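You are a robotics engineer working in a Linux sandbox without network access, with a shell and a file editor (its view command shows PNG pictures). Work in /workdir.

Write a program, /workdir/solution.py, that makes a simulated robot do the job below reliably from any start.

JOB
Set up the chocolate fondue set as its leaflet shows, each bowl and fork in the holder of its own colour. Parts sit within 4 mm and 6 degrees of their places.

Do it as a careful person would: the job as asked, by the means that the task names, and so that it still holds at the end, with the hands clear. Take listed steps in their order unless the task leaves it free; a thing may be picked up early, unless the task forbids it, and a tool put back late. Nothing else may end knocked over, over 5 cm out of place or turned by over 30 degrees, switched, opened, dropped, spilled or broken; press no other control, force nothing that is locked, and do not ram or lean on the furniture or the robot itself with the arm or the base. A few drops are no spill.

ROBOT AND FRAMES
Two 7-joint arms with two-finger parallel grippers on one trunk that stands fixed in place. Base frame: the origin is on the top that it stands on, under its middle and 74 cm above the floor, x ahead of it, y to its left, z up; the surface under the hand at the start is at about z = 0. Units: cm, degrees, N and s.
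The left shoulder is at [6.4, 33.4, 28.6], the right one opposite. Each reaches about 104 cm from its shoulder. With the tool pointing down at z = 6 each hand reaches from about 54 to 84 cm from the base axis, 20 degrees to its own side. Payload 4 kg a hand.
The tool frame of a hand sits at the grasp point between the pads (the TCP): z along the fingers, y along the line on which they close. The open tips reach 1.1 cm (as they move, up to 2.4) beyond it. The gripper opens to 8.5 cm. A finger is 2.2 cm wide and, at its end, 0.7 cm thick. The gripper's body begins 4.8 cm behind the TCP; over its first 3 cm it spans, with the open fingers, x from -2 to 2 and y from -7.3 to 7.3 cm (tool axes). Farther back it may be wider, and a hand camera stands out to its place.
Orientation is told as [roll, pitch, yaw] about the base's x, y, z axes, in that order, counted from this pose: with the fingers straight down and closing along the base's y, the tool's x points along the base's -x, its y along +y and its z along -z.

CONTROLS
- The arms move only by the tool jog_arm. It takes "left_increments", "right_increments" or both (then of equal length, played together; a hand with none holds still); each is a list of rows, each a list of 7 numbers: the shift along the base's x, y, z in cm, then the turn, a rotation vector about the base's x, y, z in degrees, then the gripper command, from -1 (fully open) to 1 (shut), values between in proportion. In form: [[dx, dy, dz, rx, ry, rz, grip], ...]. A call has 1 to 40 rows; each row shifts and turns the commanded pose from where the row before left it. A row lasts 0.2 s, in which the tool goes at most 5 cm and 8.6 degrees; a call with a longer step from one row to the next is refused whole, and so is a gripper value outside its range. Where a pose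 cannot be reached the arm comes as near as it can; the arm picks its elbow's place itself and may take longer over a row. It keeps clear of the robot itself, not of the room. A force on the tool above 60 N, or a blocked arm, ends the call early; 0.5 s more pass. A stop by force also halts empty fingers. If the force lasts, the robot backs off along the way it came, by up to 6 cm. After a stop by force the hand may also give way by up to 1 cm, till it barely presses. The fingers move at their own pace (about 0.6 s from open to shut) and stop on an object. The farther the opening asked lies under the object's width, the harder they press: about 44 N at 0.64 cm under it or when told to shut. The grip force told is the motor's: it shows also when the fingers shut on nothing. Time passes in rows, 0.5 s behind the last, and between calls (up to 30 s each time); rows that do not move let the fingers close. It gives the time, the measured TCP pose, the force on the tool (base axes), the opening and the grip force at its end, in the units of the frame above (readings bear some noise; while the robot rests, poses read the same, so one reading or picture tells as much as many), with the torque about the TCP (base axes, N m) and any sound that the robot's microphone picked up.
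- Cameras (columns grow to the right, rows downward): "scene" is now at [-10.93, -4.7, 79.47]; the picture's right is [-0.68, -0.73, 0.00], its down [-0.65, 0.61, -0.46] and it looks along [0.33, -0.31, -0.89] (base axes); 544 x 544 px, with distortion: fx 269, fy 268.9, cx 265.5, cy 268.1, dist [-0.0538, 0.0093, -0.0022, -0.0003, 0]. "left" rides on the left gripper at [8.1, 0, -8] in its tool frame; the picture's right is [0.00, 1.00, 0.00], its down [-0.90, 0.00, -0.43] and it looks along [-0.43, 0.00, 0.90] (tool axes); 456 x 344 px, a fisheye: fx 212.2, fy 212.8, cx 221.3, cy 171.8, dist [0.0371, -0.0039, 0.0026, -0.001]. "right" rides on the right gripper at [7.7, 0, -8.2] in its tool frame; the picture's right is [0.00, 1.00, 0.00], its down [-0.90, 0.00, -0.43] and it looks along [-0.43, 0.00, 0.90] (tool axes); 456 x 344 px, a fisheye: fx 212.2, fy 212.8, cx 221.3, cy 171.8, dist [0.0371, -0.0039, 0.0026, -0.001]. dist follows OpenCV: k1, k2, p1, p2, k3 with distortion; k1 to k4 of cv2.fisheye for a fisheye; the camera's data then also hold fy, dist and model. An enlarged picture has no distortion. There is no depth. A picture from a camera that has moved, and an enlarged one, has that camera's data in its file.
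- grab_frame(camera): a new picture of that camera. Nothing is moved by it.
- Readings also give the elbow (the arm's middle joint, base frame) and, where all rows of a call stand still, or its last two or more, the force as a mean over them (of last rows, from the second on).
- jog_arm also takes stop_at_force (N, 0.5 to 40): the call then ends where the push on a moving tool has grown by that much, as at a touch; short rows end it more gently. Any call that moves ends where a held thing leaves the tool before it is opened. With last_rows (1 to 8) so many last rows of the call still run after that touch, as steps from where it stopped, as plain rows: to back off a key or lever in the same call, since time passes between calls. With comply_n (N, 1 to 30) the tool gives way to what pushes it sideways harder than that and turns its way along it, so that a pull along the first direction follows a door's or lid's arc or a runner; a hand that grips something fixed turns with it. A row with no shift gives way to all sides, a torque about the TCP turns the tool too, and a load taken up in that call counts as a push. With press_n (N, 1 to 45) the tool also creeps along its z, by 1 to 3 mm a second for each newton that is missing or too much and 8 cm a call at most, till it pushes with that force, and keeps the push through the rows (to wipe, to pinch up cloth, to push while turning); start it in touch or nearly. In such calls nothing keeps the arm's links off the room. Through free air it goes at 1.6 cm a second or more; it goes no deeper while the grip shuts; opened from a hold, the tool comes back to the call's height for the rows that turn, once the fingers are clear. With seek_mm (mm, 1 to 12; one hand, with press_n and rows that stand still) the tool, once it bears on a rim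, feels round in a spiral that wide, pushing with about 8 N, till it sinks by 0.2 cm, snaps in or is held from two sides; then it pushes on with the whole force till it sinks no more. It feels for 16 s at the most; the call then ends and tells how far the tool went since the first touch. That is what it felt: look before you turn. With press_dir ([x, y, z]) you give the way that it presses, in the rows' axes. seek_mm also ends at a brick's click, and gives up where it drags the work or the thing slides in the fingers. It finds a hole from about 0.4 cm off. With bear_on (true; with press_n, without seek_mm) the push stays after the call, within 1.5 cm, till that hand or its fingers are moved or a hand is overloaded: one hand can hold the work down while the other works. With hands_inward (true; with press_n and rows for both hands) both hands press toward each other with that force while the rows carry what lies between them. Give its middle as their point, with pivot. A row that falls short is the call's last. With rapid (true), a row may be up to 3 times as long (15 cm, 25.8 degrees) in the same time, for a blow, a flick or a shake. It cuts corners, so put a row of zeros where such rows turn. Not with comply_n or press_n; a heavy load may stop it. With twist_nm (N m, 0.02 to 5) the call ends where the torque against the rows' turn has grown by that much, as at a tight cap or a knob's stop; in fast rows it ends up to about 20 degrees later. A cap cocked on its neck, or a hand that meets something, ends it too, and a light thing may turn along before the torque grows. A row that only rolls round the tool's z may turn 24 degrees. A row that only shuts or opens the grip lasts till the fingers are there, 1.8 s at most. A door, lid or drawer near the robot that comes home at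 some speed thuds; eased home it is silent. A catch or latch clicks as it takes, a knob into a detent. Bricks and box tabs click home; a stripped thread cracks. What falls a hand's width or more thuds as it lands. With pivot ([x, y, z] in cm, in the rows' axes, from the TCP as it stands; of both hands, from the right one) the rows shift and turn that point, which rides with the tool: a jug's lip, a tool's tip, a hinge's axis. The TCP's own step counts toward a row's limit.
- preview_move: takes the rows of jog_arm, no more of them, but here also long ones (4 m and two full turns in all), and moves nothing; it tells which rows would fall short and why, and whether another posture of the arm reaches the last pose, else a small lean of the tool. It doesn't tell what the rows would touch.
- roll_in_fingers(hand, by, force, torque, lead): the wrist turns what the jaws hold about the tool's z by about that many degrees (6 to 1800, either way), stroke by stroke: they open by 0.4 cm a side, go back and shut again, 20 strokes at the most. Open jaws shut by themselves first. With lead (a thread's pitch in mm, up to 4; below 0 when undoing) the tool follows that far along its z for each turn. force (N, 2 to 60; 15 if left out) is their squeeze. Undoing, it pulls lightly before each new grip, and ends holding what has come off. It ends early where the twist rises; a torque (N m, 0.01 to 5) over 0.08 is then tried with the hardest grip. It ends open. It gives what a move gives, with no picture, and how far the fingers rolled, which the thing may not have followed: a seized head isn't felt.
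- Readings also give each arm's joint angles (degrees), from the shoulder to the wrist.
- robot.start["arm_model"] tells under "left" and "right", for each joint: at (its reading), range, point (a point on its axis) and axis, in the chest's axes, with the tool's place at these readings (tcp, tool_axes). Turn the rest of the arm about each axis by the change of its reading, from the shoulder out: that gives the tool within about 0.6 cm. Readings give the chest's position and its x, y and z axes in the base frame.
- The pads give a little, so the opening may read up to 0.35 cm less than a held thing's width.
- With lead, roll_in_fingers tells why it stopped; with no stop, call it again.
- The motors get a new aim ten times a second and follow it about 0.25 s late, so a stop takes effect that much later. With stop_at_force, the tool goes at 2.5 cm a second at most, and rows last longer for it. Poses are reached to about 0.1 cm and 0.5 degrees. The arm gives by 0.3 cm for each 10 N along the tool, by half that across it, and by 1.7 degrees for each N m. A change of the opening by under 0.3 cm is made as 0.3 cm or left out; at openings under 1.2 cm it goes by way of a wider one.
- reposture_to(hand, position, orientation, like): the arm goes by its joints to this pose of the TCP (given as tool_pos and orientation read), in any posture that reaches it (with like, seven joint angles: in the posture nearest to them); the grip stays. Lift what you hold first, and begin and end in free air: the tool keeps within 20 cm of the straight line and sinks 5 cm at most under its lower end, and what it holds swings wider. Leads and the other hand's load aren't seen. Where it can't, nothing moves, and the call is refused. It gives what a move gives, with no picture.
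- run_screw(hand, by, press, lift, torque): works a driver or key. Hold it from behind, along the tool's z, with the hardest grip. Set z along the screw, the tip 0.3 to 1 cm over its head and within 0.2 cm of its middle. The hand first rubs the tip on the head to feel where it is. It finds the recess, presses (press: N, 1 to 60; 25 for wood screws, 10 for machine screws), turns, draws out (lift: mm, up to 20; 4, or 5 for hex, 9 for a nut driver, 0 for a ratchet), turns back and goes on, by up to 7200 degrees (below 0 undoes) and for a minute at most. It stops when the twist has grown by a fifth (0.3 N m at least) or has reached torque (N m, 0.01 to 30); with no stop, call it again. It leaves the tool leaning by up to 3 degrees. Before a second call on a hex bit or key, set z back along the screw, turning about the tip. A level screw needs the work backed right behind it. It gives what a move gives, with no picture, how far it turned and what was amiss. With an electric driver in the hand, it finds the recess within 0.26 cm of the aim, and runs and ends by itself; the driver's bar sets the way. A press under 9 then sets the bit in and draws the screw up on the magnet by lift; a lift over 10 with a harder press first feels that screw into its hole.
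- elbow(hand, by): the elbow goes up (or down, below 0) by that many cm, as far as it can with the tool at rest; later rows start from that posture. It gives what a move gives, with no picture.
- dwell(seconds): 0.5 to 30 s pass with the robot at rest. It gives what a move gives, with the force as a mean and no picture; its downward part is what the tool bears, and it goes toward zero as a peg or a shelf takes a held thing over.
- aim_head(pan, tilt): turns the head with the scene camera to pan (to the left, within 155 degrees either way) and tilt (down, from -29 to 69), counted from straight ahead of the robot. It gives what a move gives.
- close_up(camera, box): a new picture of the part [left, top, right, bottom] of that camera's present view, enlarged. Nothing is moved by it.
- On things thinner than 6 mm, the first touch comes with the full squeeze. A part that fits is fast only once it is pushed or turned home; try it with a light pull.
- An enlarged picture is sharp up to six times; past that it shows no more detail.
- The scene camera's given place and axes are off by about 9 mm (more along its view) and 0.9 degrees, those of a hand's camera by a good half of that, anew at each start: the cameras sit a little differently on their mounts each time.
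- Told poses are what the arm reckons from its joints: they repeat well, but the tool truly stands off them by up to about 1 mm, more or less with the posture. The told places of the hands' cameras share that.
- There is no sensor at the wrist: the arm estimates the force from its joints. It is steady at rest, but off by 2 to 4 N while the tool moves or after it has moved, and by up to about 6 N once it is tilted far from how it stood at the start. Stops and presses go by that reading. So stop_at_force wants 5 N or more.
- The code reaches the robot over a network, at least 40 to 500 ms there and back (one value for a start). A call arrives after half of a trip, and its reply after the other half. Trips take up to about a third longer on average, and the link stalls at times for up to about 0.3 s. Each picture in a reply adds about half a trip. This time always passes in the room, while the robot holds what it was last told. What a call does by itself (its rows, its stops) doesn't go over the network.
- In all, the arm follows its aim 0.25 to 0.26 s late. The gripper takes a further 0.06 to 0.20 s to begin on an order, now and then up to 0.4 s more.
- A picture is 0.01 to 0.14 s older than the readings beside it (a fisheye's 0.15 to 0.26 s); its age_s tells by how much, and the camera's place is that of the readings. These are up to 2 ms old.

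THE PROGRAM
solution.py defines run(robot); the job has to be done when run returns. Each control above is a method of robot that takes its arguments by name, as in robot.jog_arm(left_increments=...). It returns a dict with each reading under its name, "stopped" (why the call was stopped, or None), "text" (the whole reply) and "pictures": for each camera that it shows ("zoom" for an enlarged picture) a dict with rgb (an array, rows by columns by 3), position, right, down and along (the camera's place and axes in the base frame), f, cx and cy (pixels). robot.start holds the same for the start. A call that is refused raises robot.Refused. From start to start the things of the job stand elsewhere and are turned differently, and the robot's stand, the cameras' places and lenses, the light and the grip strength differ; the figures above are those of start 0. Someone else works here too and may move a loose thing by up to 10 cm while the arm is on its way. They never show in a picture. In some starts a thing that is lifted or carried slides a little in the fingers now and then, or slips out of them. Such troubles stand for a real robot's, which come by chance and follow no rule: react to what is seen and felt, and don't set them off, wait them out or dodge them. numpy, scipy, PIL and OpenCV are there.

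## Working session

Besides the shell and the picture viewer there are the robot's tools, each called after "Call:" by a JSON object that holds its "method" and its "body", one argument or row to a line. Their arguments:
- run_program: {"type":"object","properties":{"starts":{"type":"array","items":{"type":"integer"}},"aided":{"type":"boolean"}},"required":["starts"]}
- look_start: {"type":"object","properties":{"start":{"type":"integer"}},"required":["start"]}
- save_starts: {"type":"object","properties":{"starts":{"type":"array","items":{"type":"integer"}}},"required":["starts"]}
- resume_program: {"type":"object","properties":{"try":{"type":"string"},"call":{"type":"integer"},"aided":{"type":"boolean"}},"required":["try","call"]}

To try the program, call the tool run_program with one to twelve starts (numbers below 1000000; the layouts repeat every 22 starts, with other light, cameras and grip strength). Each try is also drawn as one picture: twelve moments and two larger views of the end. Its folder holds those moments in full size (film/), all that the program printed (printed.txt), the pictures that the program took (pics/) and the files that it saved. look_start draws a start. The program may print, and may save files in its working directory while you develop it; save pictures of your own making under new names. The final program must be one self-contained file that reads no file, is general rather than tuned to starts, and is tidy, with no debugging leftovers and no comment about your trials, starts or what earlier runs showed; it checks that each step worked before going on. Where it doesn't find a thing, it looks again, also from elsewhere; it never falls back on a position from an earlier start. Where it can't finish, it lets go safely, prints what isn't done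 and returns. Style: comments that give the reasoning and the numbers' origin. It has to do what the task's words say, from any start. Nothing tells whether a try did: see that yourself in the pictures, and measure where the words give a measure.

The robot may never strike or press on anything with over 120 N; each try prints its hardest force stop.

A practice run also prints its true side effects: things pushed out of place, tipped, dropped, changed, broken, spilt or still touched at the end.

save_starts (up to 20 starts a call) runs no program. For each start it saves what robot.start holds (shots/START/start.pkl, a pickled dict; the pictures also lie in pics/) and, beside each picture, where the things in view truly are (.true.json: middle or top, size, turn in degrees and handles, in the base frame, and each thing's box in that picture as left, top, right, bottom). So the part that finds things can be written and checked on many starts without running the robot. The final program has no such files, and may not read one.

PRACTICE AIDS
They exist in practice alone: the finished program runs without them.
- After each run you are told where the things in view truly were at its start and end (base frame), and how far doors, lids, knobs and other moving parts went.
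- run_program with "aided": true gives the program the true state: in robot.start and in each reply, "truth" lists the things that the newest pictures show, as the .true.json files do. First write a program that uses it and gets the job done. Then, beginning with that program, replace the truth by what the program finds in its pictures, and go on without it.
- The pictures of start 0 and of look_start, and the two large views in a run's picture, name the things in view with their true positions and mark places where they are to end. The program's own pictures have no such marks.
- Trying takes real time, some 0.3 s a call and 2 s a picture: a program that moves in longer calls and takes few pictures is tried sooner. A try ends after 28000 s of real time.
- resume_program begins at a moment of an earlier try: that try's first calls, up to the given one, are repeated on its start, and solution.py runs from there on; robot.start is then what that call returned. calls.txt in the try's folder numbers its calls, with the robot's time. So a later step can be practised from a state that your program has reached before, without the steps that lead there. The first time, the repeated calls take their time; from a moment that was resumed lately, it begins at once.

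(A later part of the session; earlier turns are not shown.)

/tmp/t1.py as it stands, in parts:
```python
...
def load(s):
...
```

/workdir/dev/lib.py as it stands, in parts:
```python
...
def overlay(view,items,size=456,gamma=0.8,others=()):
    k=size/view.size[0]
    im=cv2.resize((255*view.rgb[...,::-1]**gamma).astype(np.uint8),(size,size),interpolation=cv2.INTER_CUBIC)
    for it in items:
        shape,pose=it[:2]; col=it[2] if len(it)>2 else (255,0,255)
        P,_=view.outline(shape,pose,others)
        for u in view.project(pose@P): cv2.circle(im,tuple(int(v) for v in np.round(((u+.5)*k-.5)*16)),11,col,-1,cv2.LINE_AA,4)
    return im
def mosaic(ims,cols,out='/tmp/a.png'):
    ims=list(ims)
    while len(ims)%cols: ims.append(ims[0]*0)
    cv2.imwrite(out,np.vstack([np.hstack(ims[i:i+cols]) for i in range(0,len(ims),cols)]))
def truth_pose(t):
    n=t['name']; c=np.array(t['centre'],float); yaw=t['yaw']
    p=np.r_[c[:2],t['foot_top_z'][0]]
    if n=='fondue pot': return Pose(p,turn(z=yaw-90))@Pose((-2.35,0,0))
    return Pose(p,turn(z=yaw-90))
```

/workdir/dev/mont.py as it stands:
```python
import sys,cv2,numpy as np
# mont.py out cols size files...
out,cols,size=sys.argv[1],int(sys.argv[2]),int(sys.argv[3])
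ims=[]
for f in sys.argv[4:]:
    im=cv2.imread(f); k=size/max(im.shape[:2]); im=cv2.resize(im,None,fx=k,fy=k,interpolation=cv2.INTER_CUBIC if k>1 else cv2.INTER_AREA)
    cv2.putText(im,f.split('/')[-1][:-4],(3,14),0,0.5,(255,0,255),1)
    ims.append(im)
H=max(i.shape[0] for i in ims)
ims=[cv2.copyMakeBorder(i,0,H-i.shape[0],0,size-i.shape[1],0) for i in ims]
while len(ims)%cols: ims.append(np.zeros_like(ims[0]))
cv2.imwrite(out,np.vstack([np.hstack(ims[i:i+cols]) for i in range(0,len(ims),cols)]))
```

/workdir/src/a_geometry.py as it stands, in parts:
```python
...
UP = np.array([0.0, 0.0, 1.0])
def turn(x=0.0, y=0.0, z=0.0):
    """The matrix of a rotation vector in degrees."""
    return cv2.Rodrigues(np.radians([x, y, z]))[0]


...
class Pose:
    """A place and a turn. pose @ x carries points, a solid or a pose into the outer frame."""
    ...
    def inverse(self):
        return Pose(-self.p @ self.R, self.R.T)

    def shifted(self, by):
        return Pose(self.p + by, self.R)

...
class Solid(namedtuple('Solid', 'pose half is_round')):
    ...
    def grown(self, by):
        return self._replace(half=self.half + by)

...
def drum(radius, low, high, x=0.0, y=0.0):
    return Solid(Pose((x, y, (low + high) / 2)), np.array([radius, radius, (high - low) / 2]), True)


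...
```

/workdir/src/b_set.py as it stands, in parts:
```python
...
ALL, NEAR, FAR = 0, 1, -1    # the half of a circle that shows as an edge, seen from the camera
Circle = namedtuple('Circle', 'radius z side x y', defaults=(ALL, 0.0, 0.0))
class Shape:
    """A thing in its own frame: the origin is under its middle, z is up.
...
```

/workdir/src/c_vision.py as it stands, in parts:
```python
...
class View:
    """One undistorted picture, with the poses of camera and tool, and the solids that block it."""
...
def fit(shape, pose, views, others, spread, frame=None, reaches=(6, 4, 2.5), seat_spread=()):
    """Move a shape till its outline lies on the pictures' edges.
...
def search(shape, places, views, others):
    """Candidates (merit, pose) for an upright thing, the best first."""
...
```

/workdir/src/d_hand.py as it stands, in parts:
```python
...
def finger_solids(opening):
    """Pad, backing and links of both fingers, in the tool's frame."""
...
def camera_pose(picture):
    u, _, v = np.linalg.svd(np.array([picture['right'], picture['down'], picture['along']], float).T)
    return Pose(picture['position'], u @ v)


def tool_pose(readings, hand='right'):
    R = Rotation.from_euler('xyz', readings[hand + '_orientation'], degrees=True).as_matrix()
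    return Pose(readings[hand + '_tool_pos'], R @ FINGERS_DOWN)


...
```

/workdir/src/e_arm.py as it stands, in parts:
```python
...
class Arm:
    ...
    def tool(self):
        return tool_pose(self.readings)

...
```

```bash
cd /workdir; cut -c1-230 runs/010_start1/log.txt | head -150; ls runs/010_start1/dbg
```

```text
    route top 40 n 16 cpu 0.0 posture [55.65 91.08  0.  ]
    #2 jog 20 rows t=8 [ 21.2  -65.59  39.93] F [1.7, -0.3, 0.8] w 8.52 q [-21   7  51  84  -6  91   7] 
    route top 40 n 10 cpu 0.0 posture [55.65 91.08  0.  ]
    #5 jog 9 rows t=12 [ 36.53 -51.99  39.9 ] F [-0.6, -0.7, 0.9] w 8.52 q [-2  6 35 84 -4 91  4] 
    route top 40 n 10 cpu 0.0 posture [55.65 91.08 -0.  ]
    #8 jog 9 rows t=15 [ 41.96 -32.91  39.94] F [0.5, 0.5, 2.0] w 8.52 q [16  6 18 83 -2 91  2] 
    route top 40 n 10 cpu 0.0 posture [55.65 91.08  0.  ]
    #11 jog 9 rows t=19 [ 36.49 -13.85  39.94] F [0.4, -0.2, 2.1] w 8.52 q [33  6  2 83  0 91  0] 
    route top 40 n 10 cpu 0.0 posture [55.65 91.08  0.  ]
    #14 jog 9 rows t=23 [21.2  -0.24 39.91] F [-0.2, 0.0, -0.2] w 8.52 q [ 56   7 -10  83   1  91  -1] 
  find board True [ 25.18 -41.25   0.12] tilt 0.0 vs truth [-0.52  0.85  0.12] tilt 0 foot 0.0 yaw 1 cpu 1.2
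    route top 40 n 23 cpu 0.0 posture [37.59 69.55 63.06]
    #17 jog 16 rows t=30 [ 27.12 -39.17  27.96] F [0.2, -0.4, 1.2] w 8.52 q [ 19 -13  28 121   6  70  53] 
    route top 28 n 10 cpu 0.0 posture [38.61 68.99  0.01]
    #20 jog 13 rows t=34 [ 27.8  -42.3   27.96] F [-0.9, 1.4, 1.8] w 8.52 q [  4  -9  24 119   4  69  -6] 
    route top 28 n 10 cpu 0.0 posture [ 37.59  69.54 -63.05]
    #23 jog 13 rows t=39 [ 24.97 -44.05  27.9 ] F [0.6, 1.1, 1.2] w 8.52 q [ -9 -11  17 122   4  69 -68] 
  seat [ 0.61 -0.41  0.63] [-0.    0.38 -0.16] board [ 25.66 -42.1    0.12] vs truth [-0.04  0.    0.12] tilt 0 foot 0.0 yaw -0
  find rack True [ 24.19 -11.74   0.  ] tilt 0.0  cpu 2.4
  find lid True [ 38.56 -67.69   0.05] tilt 0.0 vs truth [-0.04  0.01  0.05] tilt 0 foot 0.0 yaw 119 cpu 1.2
  find pot True [  7.1  -62.93   0.02] tilt 0.0 vs truth [-0.    0.02  0.02] tilt 0 foot 0.0 yaw -0 cpu 1.5
  find green bowl True [33.54 -6.82  0.01] tilt 0.0 vs truth [-0.06  0.08  0.01] tilt 0 foot 0.0 yaw 79 cpu 1.2
  find yellow bowl True [ 39.74 -15.04  -0.01] tilt 0.0 vs truth [-0.06  0.06 -0.01] tilt 0 foot 0.0 yaw 97 cpu 1.3
  find red bowl True [  8.77 -12.91   0.02] tilt 0.0 vs truth [-0.03 -0.01  0.02] tilt 0 foot 0.0 yaw 123 cpu 1.3
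  find blue bowl True [ 43.73 -37.69   0.03] tilt 0.0 vs truth [0.02 0.01 0.03] tilt 0 foot 0.0 yaw 58 cpu 1.4
  find pot ring True [ 22.48 -71.7    0.02] tilt 0.0 vs truth [-0.02  0.    0.02] tilt 0 foot 0.0 yaw 120 cpu 1.6
  find tea light True [ 41.32 -55.8    0.04] tilt 0.0 vs truth [ 0.02 -0.    0.04] tilt 0 foot 0.0 yaw 161 cpu 1.3
  find burner cup True [  4.52 -44.03   0.02] tilt 0.0 vs truth [-0.08 -0.03 -0.03] tilt 0 foot 0.0 yaw 65 cpu 1.9
== burner cup #25 [  4.52 -44.03   0.02] tilt 0.0 grip: polar [ 11.87 -98.44   3.15 -11.56] tilt 35 w 4.8 posture [29.5  37.57 -0.34] cpu 0.4
    route top 28 n 15 cpu 0.0 posture [30.1  50.07 -1.57]
    #26 jog 12 rows t=60 [  4.25 -44.59   9.08] F [-1.6, -1.2, -0.2] w 6.6 q [-74  36  44 136 -23  56  29] 
  measure burner cup 0.66 [  4.57 -44.14   0.07] tilt 0.0 vs truth [-0.03 -0.14  0.02] tilt 0 foot 0.0 yaw 65
    #29 jog 1 rows t=62 [  4.25 -44.74   7.11] F [-1.5, 1.3, 0.9] w 6.6 q [-76  40  41 136 -26  52  31] 
    #30 jog 9 rows t=65 [  4.28 -44.73   3.16] F [-1.8, 0.0, 1.8] w 6.6 q [-80  47  36 136 -32  46  36] 
  measure burner cup 0.69 [  4.56 -44.14   0.07] tilt 0.1 vs truth [-0.04 -0.14  0.02] tilt 0 foot 0.0 yaw 65
    #33 jog 1 rows t=68 [  4.28 -44.73   3.19] F [-1.1, 0.1, 1.1] w 4.8 q [-80  46  36 137 -32  46  36] 
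    #34 jog 3 rows t=69 [  4.22 -44.77   5.72] F [-2.7, 0.4, -1.8] w 4.8 q [-77  42  39 136 -28  50  33] 
    route top 9 n 17 cpu 0.0 posture [39.28 58.39 -7.03]
    #35 jog 13 rows t=72 [ 26.08 -42.52   7.29] F [-1.7, 1.8, 0.5] w 4.8 q [-22  40  22 118 -21  62   8] 
  load 0.82 held [ 1.18 -0.01  3.19] [ 0.08  2.54 -0.08] slid [ 0.   -0.01  0.19] vs truth [-0.09  0.02 -0.13] tilt 0 foot 4.1 yaw 65 cpu 0.1
  measure board 0.93 [ 25.73 -42.2    0.09] tilt 0.1 vs truth [ 0.03 -0.1   0.09] tilt 0 foot 0.0 yaw -0
  sight errors [0.35 2.33 2.76 0.  ]
    #39 jog 2 rows t=75 [ 26.37 -42.85   6.18] F [-1.8, 2.2, 0.8] w 4.8 q [-23  43  21 116 -21  63   8] 
  load 0.81 held [ 1.16 -0.    3.22] [0.04 2.51 0.01] slid [-0.02 -0.    0.22] vs truth [-0.1   0.03 -0.13] tilt 2 foot 2.9 yaw 65 cpu 0.1
  measure board 0.90 [ 25.76 -42.2    0.07] tilt 0.1 vs truth [ 0.06 -0.11  0.07] tilt 0 foot 0.0 yaw -0
  sight errors [0.14 1.25 0.33 0.  ]
    #43 jog 1 rows t=78 [ 26.4  -42.93   6.18] F [-3.1, 2.0, 0.3] w 4.8 q [-23  44  21 115 -21  63   8] 
    #44 jog 12 rows t=80 [ 26.31 -42.86   4.77] F [-5.0, 5.1, 3.8] w 4.75 q [-24  46  20 115 -22  62   9] stopped in row 10 (right hand): the force on the tool changed by as much as was asked; the commanded pose now lies on the ro
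  load 0.55 held [ 0.87 -0.02  2.86] [ 0.25 11.   -0.56] slid [-0.31 -0.02 -0.15] vs truth [-0.12  0.14  0.34] tilt 0 foot 1.6 yaw 65 cpu 0.1
  measure board 0.85 [ 25.75 -42.2    0.08] tilt 0.1 vs truth [ 0.05 -0.11  0.08] tilt 0 foot 0.0 yaw -0
  sight errors [0.16 0.31 8.26 0.  ]
    #48 jog 1 rows t=84 [ 26.4  -42.97   4.78] F [-2.8, 3.0, 2.4] w 5.83 q [-24  46  20 115 -22  62   9] 
    #49 jog 5 rows t=85 [ 26.37 -43.01  10.73] F [-2.6, 1.6, -0.2] w 5.83 q [-22  37  22 114 -18  70   6] 
  measure board 0.92 [ 25.74 -42.2    0.06] tilt 0.1 vs truth [ 0.04 -0.11  0.06] tilt 0 foot 0.0 yaw -0
  measure burner cup 0.52 [ 25.86 -42.35   1.84] tilt 4.7 vs truth [ 0.11 -0.18  0.19] tilt 0 foot 1.6 yaw 65
  PUT burner cup [0.19 0.18 4.87 0.  ] rest [ 0.12 -0.15  1.78]
== tea light #52 [ 41.32 -55.8    0.04] tilt 0.0 grip: polar [ 42.37 -32.83   3.29   2.78] tilt 10 w 3.8 posture [48.04 46.56  2.03] cpu 0.2
    route top 11 n 10 cpu 0.0 posture [49.06 54.99  2.13]
    #53 jog 9 rows t=90 [ 41.69 -56.08   9.29] F [-0.7, 1.7, 0.8] w 5.56 q [-21  38  19  98 -13  56  15] 
  measure tea light 0.96 [ 41.36 -55.86   0.17] tilt 0.0 vs truth [ 0.06 -0.06  0.17] tilt 0 foot 0.0 yaw 161
    #56 jog 1 rows t=92 [ 41.77 -56.07   7.36] F [-1.3, 1.0, 2.0] w 5.56 q [-21  40  18  99 -14  54  16] 
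    #57 jog 9 rows t=94 [ 41.66 -56.09   3.39] F [-1.1, 0.6, 1.6] w 5.56 q [-22  44  17 100 -15  48  17] 
  measure tea light 0.96 [ 41.38 -55.86   0.2 ] tilt 0.0 vs truth [ 0.08 -0.06  0.2 ] tilt 0 foot 0.0 yaw 161
    #60 jog 1 rows t=97 [ 41.69 -56.09   3.44] F [-1.0, 0.8, 2.0] w 3.79 q [-22  44  17 100 -15  48  17] 
    #61 jog 3 rows t=98 [ 41.72 -56.12   6.02] F [-1.2, 1.2, 0.2] w 3.79 q [-21  41  18  99 -14  52  16] 
    route top 9 n 13 cpu 0.0 posture [29.73 34.51 -2.52]
    #62 jog 10 rows t=101 [ 26.24 -42.62   9.04] F [0.5, 0.2, 0.2] w 3.79 q [-12  20  18 136 -12  35  10] 
  load 1.00 held [0.16 0.04 3.25] [-0.53 -0.51  0.22] slid [-0.07  0.04 -0.01] vs truth [-0.   -0.09  0.17] tilt 0 foot 5.6 yaw 161 cpu 0.1
  measure board 0.96 [ 25.73 -42.13   0.14] tilt 0.2 vs truth [ 0.03 -0.04  0.14] tilt 0 foot 0.0 yaw -0
  sight errors [0.2  2.53 0.3  0.  ]
    #66 jog 2 rows t=104 [ 26.29 -42.57   7.93] F [-0.9, -0.2, 0.9] w 3.79 q [-14  22  17 136 -14  33  12] 
    #67 jog 13 rows t=106 [ 26.18 -42.55   6.9 ] F [-0.8, 1.6, 2.4] w 3.79 q [-15  24  16 137 -15  30  13] stopped in row 8 (right hand): the force on the tool changed by as much as was asked; the commanded pose now lies on the ro
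  load 1.00 held [0.18 0.02 3.3 ] [-0.45  2.55  0.21] slid [-0.06  0.02  0.04] vs truth [ 0.04 -0.02  0.11] tilt 4 foot 3.3 yaw 161 cpu 0.1
  measure board 0.95 [ 25.74 -42.15   0.12] tilt 0.1 vs truth [ 0.05 -0.05  0.12] tilt 0 foot 0.0 yaw -0
  sight errors [0.04 0.39 3.05 0.  ]
    #71 jog 1 rows t=109 [ 26.26 -42.63   6.9 ] F [-1.1, 1.5, 0.9] w 4.84 q [-15  24  16 137 -15  30  13] 
    #72 jog 5 rows t=110 [ 26.24 -42.57  12.88] F [0.0, 1.4, -0.6] w 4.84 q [-11  14  20 133  -8  44   6] 
  measure board 0.95 [ 25.72 -42.11   0.13] tilt 0.1 vs truth [ 0.03 -0.01  0.13] tilt 0 foot 0.0 yaw -0
  measure tea light 0.96 [ 25.79 -42.19   3.3 ] tilt 0.9 vs truth [ 0.08 -0.08  0.3 ] tilt 0 foot 3.0 yaw 159
  PUT tea light [0.1  0.07 1.08 0.  ] rest [ 0.06 -0.07  3.17]
== leg 1 #75 [ 23.4  -16.68   0.8 ] tilt 0.0 grip: polar [ 24.03  42.9    8.41 -32.04] tilt 10 w 1.2 posture [ 30.55  33.49 -19.27] cpu 0.4
    route top 14 n 13 cpu 0.0 posture [ 33.08  47.34 -21.89]
    #76 jog 11 rows t=115 [ 23.6  -16.66  14.41] F [0.2, 1.6, -0.4] w 3.04 q [ 33  13  -5 129  -4  47 -24] 
  measure leg 1 0.98 [ 23.43 -16.68   0.83] tilt 0.4 vs truth [ 0.01  0.01 -0.02] tilt 0 foot 0.8 yaw -0
    #79 jog 1 rows t=118 [ 23.65 -16.69  12.4 ] F [-0.6, 2.0, 1.3] w 3.04 q [ 33  16  -6 131  -4  42 -24] 
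    #80 jog 9 rows t=120 [ 23.65 -16.67   8.43] F [1.3, 1.1, 2.0] w 3.04 q [ 33  22  -5 134  -4  33 -24] 
  measure leg 1 0.97 [ 23.45 -16.69   0.9 ] tilt 0.1 vs truth [0.04 0.01 0.05] tilt 0 foot 0.8 yaw -0
    #83 jog 1 rows t=123 [ 23.65 -16.66   8.43] F [1.2, 1.2, 2.0] w 1.15 q [ 33  22  -6 134  -4  33 -24] 
    #84 jog 4 rows t=124 [ 23.64 -16.68  12.3 ] F [-1.6, 1.8, -1.4] w 1.15 q [ 32  16  -6 131  -4  42 -24] 
    route top 13 n 16 cpu 0.0 posture [32.14 44.77  0.42]
    #85 jog 13 rows t=127 [ 28.71 -37.75  13.09] F [-0.1, 0.2, -0.5] w 1.15 q [ -4  14  10 131  -3  45   4] 
  load 0.89 held [ 0.55 -0.05  8.6 ] [  0.72 -10.93  -0.  ] slid [-0.57 -0.05  1.08] vs truth [ 0.01 -0.03 -1.  ] tilt 0 foot 5.4 yaw -1 cpu 0.1
  measure board 0.94 [ 25.75 -42.13   0.13] tilt 0.1 vs truth [ 0.06 -0.04  0.13] tilt 0 foot 0.0 yaw -0
  sight errors [ 0.6   2.78 10.48  0.  ]
    #89 jog 6 rows t=131 [ 27.94 -37.42  12.91] F [0.0, 0.9, -1.3] w 1.15 q [ -2   7  10 141   0  32   0] 
  load 0.85 held [ 0.44 -0.09  9.94] [  1.28 -14.12   0.37] slid [-0.68 -0.09  2.41] vs truth [ 0.29 -0.07 -2.27] tilt 10 foot 5.2 yaw -1 cpu 0.1
  measure board 0.88 [ 25.74 -42.12   0.15] tilt 0.1 vs truth [ 0.04 -0.02  0.15] tilt 0 foot 0.0 yaw -0
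  sight errors [0.07 1.24 3.38 0.  ]
    #93 jog 2 rows t=134 [ 27.41 -37.3   14.23] F [-0.4, 0.1, -2.2] w 1.15 q [ -1   1   9 143   2  32  -4] 
  load 0.81 held [ 0.65 -0.1  10.33] [  1.23 -10.72   0.26] slid [-0.46 -0.1   2.81] vs truth [ 0.45 -0.15 -2.69] tilt 14 foot 6.6 yaw -1 cpu 0.1
  measure board 0.88 [ 25.72 -42.1    0.13] tilt 0.1 vs truth [ 0.03 -0.    0.13] tilt 0 foot 0.0 yaw 0
  sight errors [0.37 2.23 3.55 0.  ]
    #97 jog 2 rows t=136 [ 27.76 -37.32  14.62] F [-2.2, 1.6, -1.5] w 1.15 q [ -1   4   9 139   1  36  -2] 
    #98 jog 19 rows t=141 [ 27.76 -37.36  11.04] F [-0.2, 1.5, 1.8] w 1.15 q [ -2  10   9 143  -1  26   1] 
  load 0.76 held [ 0.46 -0.11 11.17] [  1.2  -12.48   0.19] slid [-0.66 -0.11  3.65] vs truth [ 0.24 -0.12 -3.58] tilt 10 foot 3.3 yaw -1 cpu 0.1
  measure board 0.92 [ 25.71 -42.11   0.14] tilt 0.1 vs truth [ 0.02 -0.01  0.14] tilt 0 foot 0.0 yaw -0
  sight errors [ 0.08 -1.87  1.59  0.  ]
    #102 jog 1 rows t=144 [ 27.76 -37.35  11.03] F [-0.8, 1.7, 1.7] w 2.16 q [ -2  10   9 143  -1  26   0] 
    #103 jog 5 rows t=145 [ 27.74 -37.34  17.04] F [0.1, 0.6, -1.2] w 2.16 q [  0   0   9 136   2  43  -3] 
  measure board 0.91 [ 25.72 -42.1    0.1 ] tilt 0.1 vs truth [0.02 0.   0.1 ] tilt 0 foot 0.0 yaw -0
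  measure leg 1 0.51 [ 27.72 -37.4   -0.12] tilt 0.9 vs truth [ 2.76 -0.34  0.43] tilt 107 foot 1.5 yaw -27
  PUT leg 1 [ 0.71 -1.81  0.83  0.  ] rest [ 1.92  4.74 -0.21]
== leg 2 #106 [ 24.19 -11.74   0.8 ] tilt 0.0 grip: polar [ 28.24  48.85   8.48 -47.99] tilt 20 w 1.2 posture [ 37.32  46.66 -22.74] cpu 0.3
    route top 17 n 14 cpu 0.0 posture [ 39.21  57.59 -26.37]
    #107 jog 11 rows t=150 [ 24.6  -11.69  14.42] F [0.7, 2.2, 0.0] w 2.95 q [ 30  23  -8 117 -10  57 -30] 
  measure leg 2 0.98 [ 24.21 -11.77   0.81] tilt 0.3 vs truth [-0.   -0.06 -0.04] tilt 0 foot 0.8 yaw -0
    #110 jog 1 rows t=152 [ 24.68 -11.72  12.44] F [-0.6, 1.6, 2.2] w 2.95 q [ 30  25  -8 118 -10  53 -30] 
    #111 jog 9 rows t=155 [ 24.64 -11.72   8.47] F [-0.4, 2.1, 1.6] w 2.95 q [ 30  30  -8 121 -10  46 -28] 
  measure leg 2 0.92 [ 24.29 -11.76   0.9 ] tilt 0.2 vs truth [ 0.08 -0.05  0.05] tilt 0 foot 0.8 yaw -0
    #114 jog 1 rows t=158 [ 24.66 -11.72   8.49] F [-0.4, 2.1, 1.6] w 1.15 q [ 30  30  -8 121 -10  46 -28] 
    #115 jog 4 rows t=159 [ 24.63 -11.77  12.3 ] F [-1.0, 1.9, 0.3] w 1.15 q [ 30  25  -8 119 -10  53 -30] 
    route top 18 n 24 cpu 0.0 posture [31.27 51.54  0.14]
    #116 jog 16 rows t=163 [ 21.   -42.24  13.09] F [-1.7, 1.5, 0.5] w 1.15 q [-16  16  18 133  -4  52   7] 
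  load 0.94 held [ 1.77 -0.05  8.41] [  0.65 -10.69  -0.07] slid [-0.5  -0.05  1.07] vs truth [-0.04 -0.   -0.91] tilt 0 foot 5.4 yaw 0 cpu 0.1
  measure board 0.95 [ 25.74 -42.14   0.09] tilt 0.2 vs truth [ 0.05 -0.05  0.09] tilt 0 foot 0.0 yaw -0
  sight errors [ 0.72  2.89 10.6   0.  ]
    #120 jog 6 rows t=166 [ 20.31 -41.78  12.95] F [-1.7, 0.5, 0.9] w 1.15 q [-14   7  18 142  -2  41   3] 
  load 0.79 held [ 2.02 -0.03  9.72] [  0.52 -13.14  -0.04] slid [-0.25 -0.03  2.38] vs truth [ 0.18 -0.18 -2.26] tilt 10 foot 5.2 yaw 0 cpu 0.1
  measure board 0.98 [ 25.73 -42.13   0.1 ] tilt 0.2 vs truth [ 0.04 -0.03  0.1 ] tilt 0 foot 0.0 yaw -0
  sight errors [0.12 1.29 2.36 0.  ]
    #124 jog 2 rows t=169 [ 19.87 -41.56  14.26] F [-0.8, 1.4, -0.8] w 1.15 q [-14   2  18 143   0  42   1] 
  load 0.64 held [ 1.31 -0.02  9.62] [  0.29 -20.77  -0.09] slid [-0.96 -0.02  2.27] vs truth [ 0.1  -0.15 -2.05] tilt 13 foot 6.5 yaw 0 cpu 0.1
  measure board 0.96 [ 25.72 -42.11   0.11] tilt 0.2 vs truth [ 0.03 -0.02  0.11] tilt 0 foot 0.0 yaw -0
  sight errors [0.65 2.81 7.53 0.  ]
    #128 jog 4 rows t=173 [ 19.71 -41.41  14.1 ] F [0.5, 1.5, 0.2] w 1.15 q [-56  -1 -24 145   0  38   1] 
    #129 jog 19 rows t=175 [ 19.84 -41.51  13.34] F [-0.7, 1.6, -0.1] w 1.15 q [-105   20  -88  145   30   41  -39] 
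  load 0.65 held [ 2.17 -0.03  9.8 ] [  0.61 -11.81  -0.05] slid [-0.1  -0.03  2.46] vs truth [ 0.53 -0.32 -2.24] tilt 17 foot 5.6 yaw 0 cpu 0.1
  measure board 0.98 [ 25.69 -42.12   0.13] tilt 0.2 vs truth [ 0.   -0.02  0.13] tilt 0 foot 0.0 yaw -0
  sight errors [0.84 1.69 5.87 0.  ]
    #133 jog 3 rows t=178 [ 19.81 -41.49  15.41] F [-0.3, 1.4, -0.5] w 1.15 q [-116   20 -100  142   27   48  -36] 
  load 0.64 held [ 1.96 -0.02 10.7 ] [  0.34 -14.3   -0.1 ] slid [-0.3  -0.02  3.35] vs truth [ 0.47 -0.29 -3.14] tilt 17 foot 7.7 yaw 0 cpu 0.1
  measure board 0.97 [ 25.68 -42.13   0.1 ] tilt 0.2 vs truth [-0.01 -0.03  0.1 ] tilt 0 foot 0.0 yaw -0
  sight errors [0.61 2.91 3.36 0.  ]
    #137 jog 2 rows t=181 [ 19.71 -41.53  15.13] F [-0.3, 0.4, 0.6] w 1.15 q [-107   21  -92  140   26   50  -35] 
  load 0.68 held [ 1.22 -0.01  9.7 ] [  0.25 -22.56  -0.09] slid [-1.04 -0.01  2.35] vs truth [ 0.24 -0.15 -2.15] tilt 14 foot 7.4 yaw -0 cpu 0.1
  measure board 0.96 [ 25.7  -42.12   0.08] tilt 0.2 vs truth [ 0.02 -0.02  0.08] tilt 0 foot 0.0 yaw -0
  sight errors [0.74 3.64 8.15 0.  ]
    #141 jog 5 rows t=184 [ 19.42 -41.3   14.5 ] F [-0.4, 2.3, -0.1] w 1.15 q [-118   18 -100  145   27   43  -34] 
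  !! Setback in put : the arm stopped short
Traceback (most recent call last):
028_burnercup_m.png
032_burnercup_m.png
038_board_m.png
038_burnercup_h.png
042_board_m.png
042_burnercup_h.png
047_board_m.png
047_burnercup_h.png
052_board_m.png
052_burnercup_m.png
055_tealight_m.png
059_tealight_m.png
065_board_m.png
065_tealight_h.png
070_board_m.png
070_tealight_h.png
075_board_m.png
075_tealight_m.png
078_leg1_m.png
082_leg1_m.png
088_board_m.png
088_leg1_h.png
092_board_m.png
092_leg1_h.png
096_board_m.png
096_leg1_h.png
101_board_m.png
101_leg1_h.png
106_board_m.png
106_leg1_m.png
109_leg2_m.png
113_leg2_m.png
119_board_m.png
119_leg2_h.png
123_board_m.png
123_leg2_h.png
127_board_m.png
127_leg2_h.png
132_board_m.png
132_leg2_h.png
136_board_m.png
136_leg2_h.png
140_board_m.png
140_leg2_h.png
```

View /workdir/runs/010_start1/film.png

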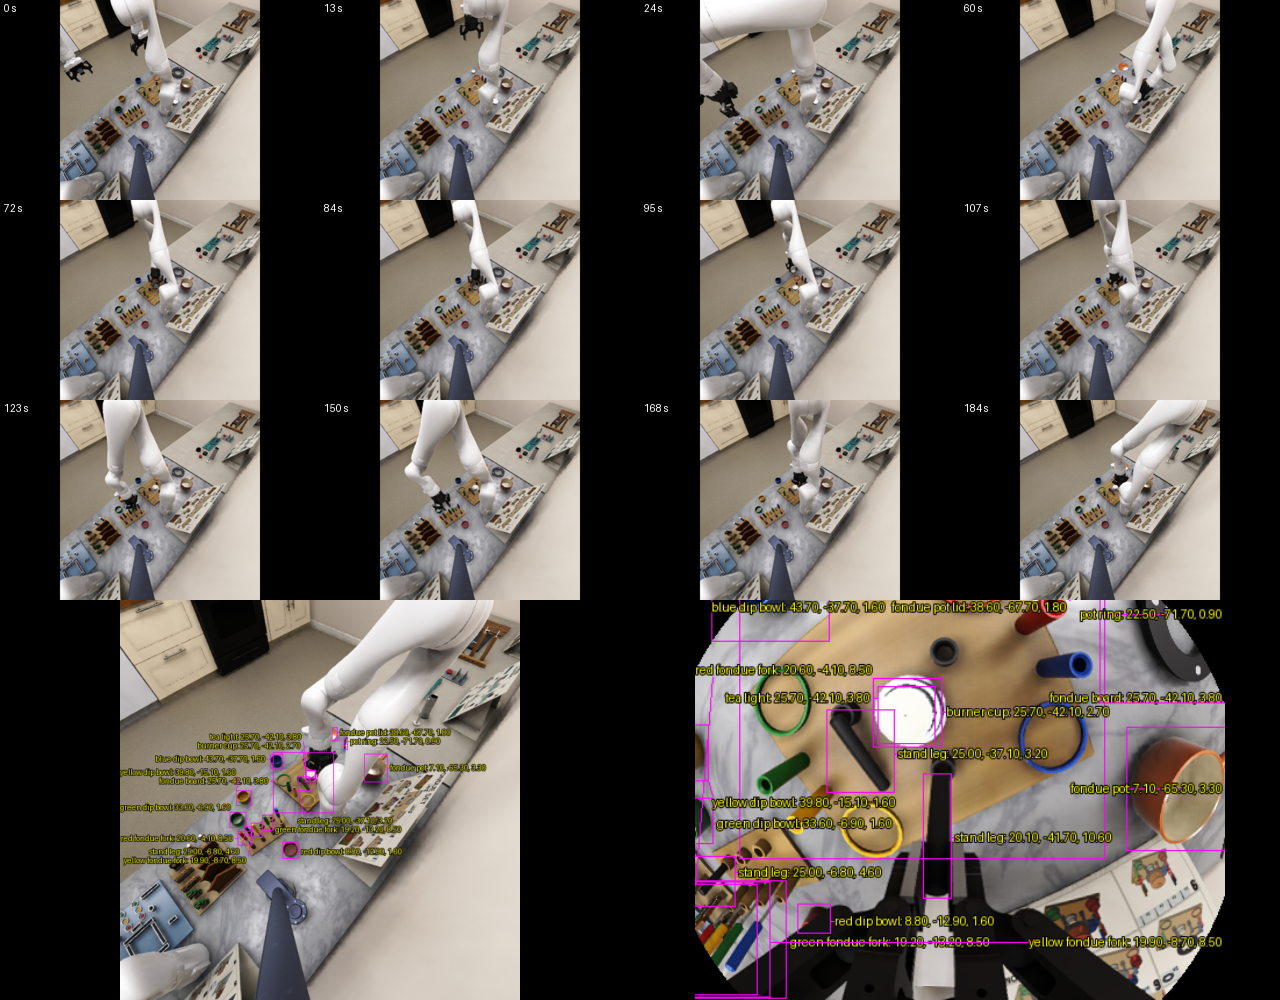

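```bash
cd /workdir; d=runs/010_start1/dbg; python3 dev/mont.py /tmp/a.png 4 400 $d/028* $d/032* $d/038_bu* $d/047_bu* $d/052_bu* $d/065_t* $d/075_t* $d/078* $d/082* $d/088_l* $d/088_b* $d/119_l*
```

```text
(no output)
```

View /tmp/a.png

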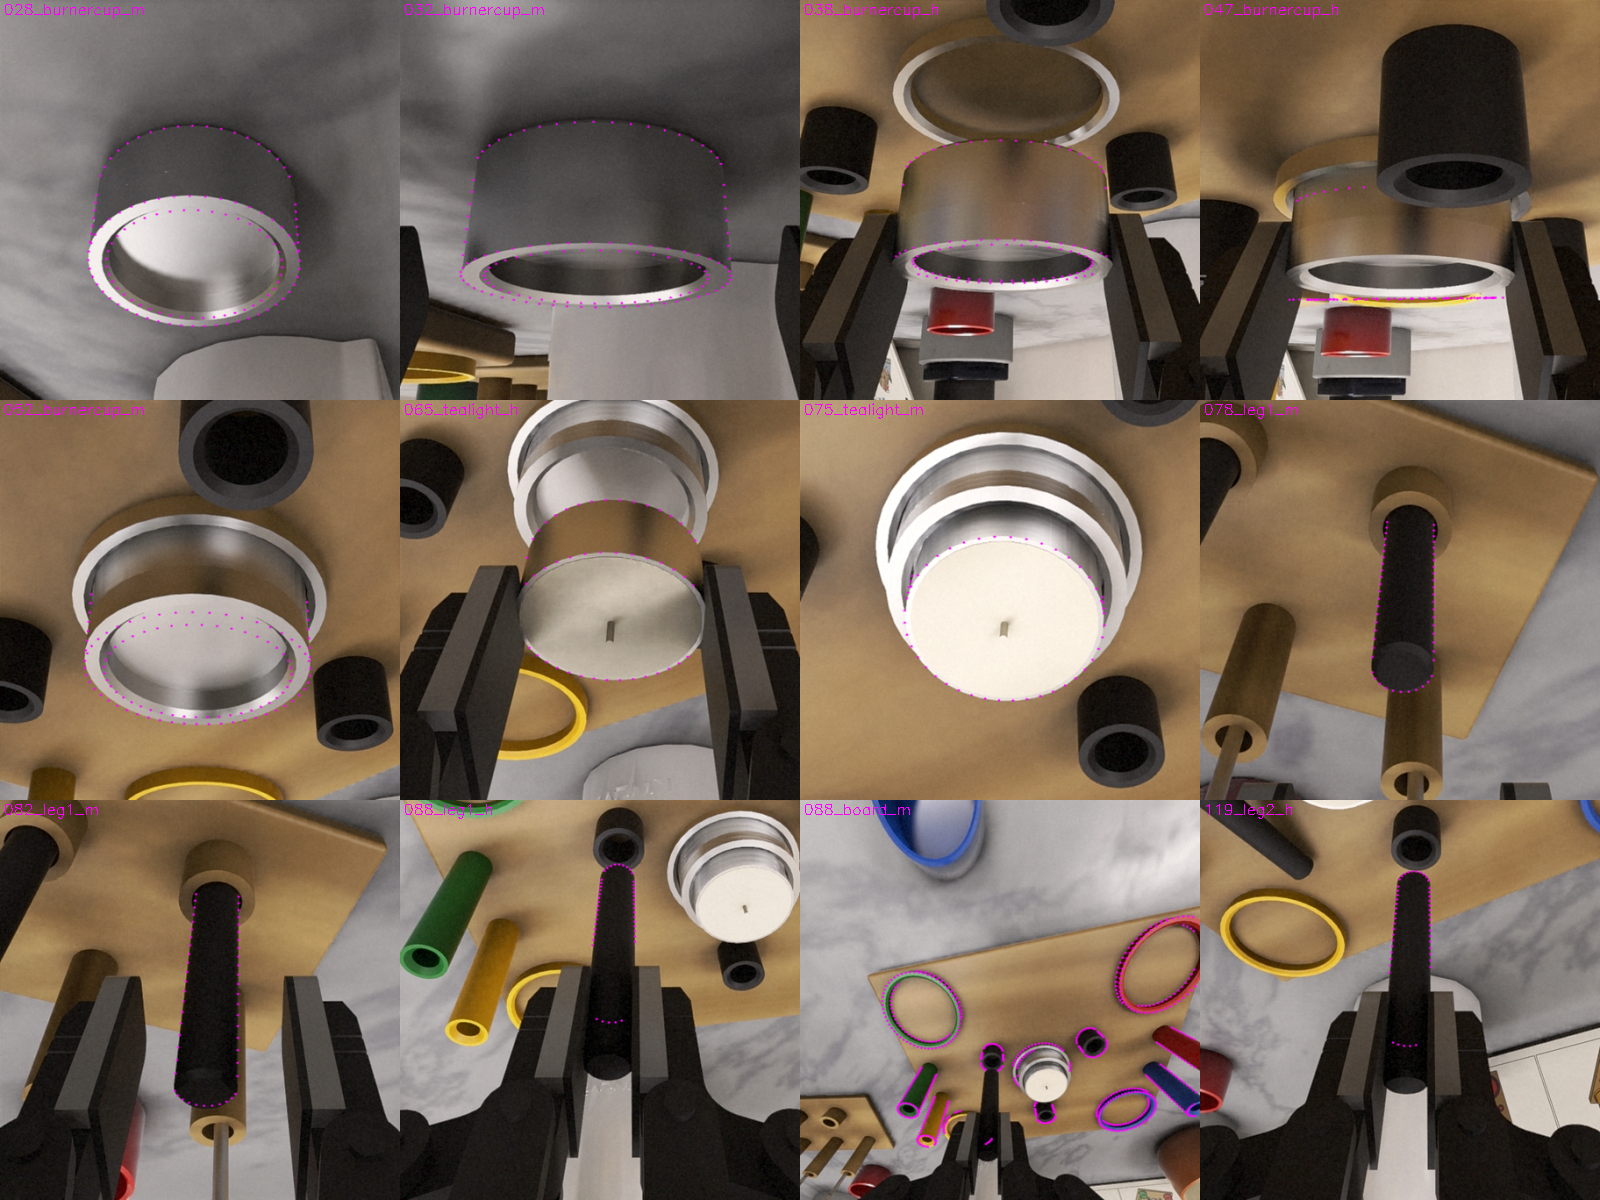

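```bash
cd /workdir; cat > dev/replay.py <<'EOF'
"dev: rebuild views from a run's recording"
import sys;sys.path.insert(0,'/workdir/dev')
from lib import *
import re
def stream(path):
    f=open(path,'rb')
    while True:
        try: yield pickle.load(f)
        except EOFError: return
class Run:
    def __init__(s,d):
        s.d=d=glob.glob('/workdir/runs/%s*'%d)[0]; s.calls=list(stream(d+'/rec.pkl')); st=s.calls[0][2]
        m=re.search(r'seat \[(.*?)\] \[(.*?)\]',open(d+'/log.txt').read())
        s.seat=Pose([float(x) for x in m[1].split()],turn(*[float(x) for x in m[2].split()]))
        s.mount=tool_pose(st).inverse()@camera_pose(st['pictures']['right'])
    def view(s,n):
        pic=s.calls[n][2]['pictures']['zoom']; told=camera_pose(pic); tool=told@s.mount.inverse()
        w=[c[2]['right_grip_width'] for c in s.calls[:n+1] if 'right_grip_width' in c[2]][-1]
        return View(pic,told@s.seat,tool,[tool@x.grown(.2) for x in finger_solids(w)],np.ones(3,'f')*.6)
    def truth(s,n,name): return [t for t in s.calls[n][2].get('truth',[]) if t['name']==name]
EOF
cat > /tmp/c1.py <<'EOF'
import sys;sys.path.insert(0,'/workdir/dev')
from replay import *
r=Run('010'); ims=[]
S=Shape([drum(2.4,0,2.1)],[Circle(2.4,2.1),Circle(2.1,2.1,NEAR),Circle(1.95,1.95,FAR),Circle(2.4,0.05,NEAR)],[drum(2.4,.4,1.8)])
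for n in (28,32,37,51):
    v=r.view(n); t=r.truth(n,'burner cup')[0]; p=truth_pose(t).shifted(.08*UP); 
    q,e=fit(S,p,[v],[],(.3,.3,.3,.5,.5,1),reaches=(4,2.5,2)); print(n,t['size'],q.p-p.p,e)
    ims.append(overlay(v,[(S,q)],size=700,gamma=1.2))
mosaic(ims,2)
EOF
python3 /tmp/c1.py
```

```text
28 [4.8, 4.8, 2.1] [-0.01 -0.09 -0.05] 0.9262295081967213
32 [4.8, 4.8, 2.1] [-0.03 -0.09 -0.03] 0.8548387096774194
37 [4.8, 4.8, 2.1] [-0.04 -0.05 -0.01] 0.86
51 [4.8, 4.8, 2.1] [ 0.08 -0.15 -0.02] 0.8629032258064516
```

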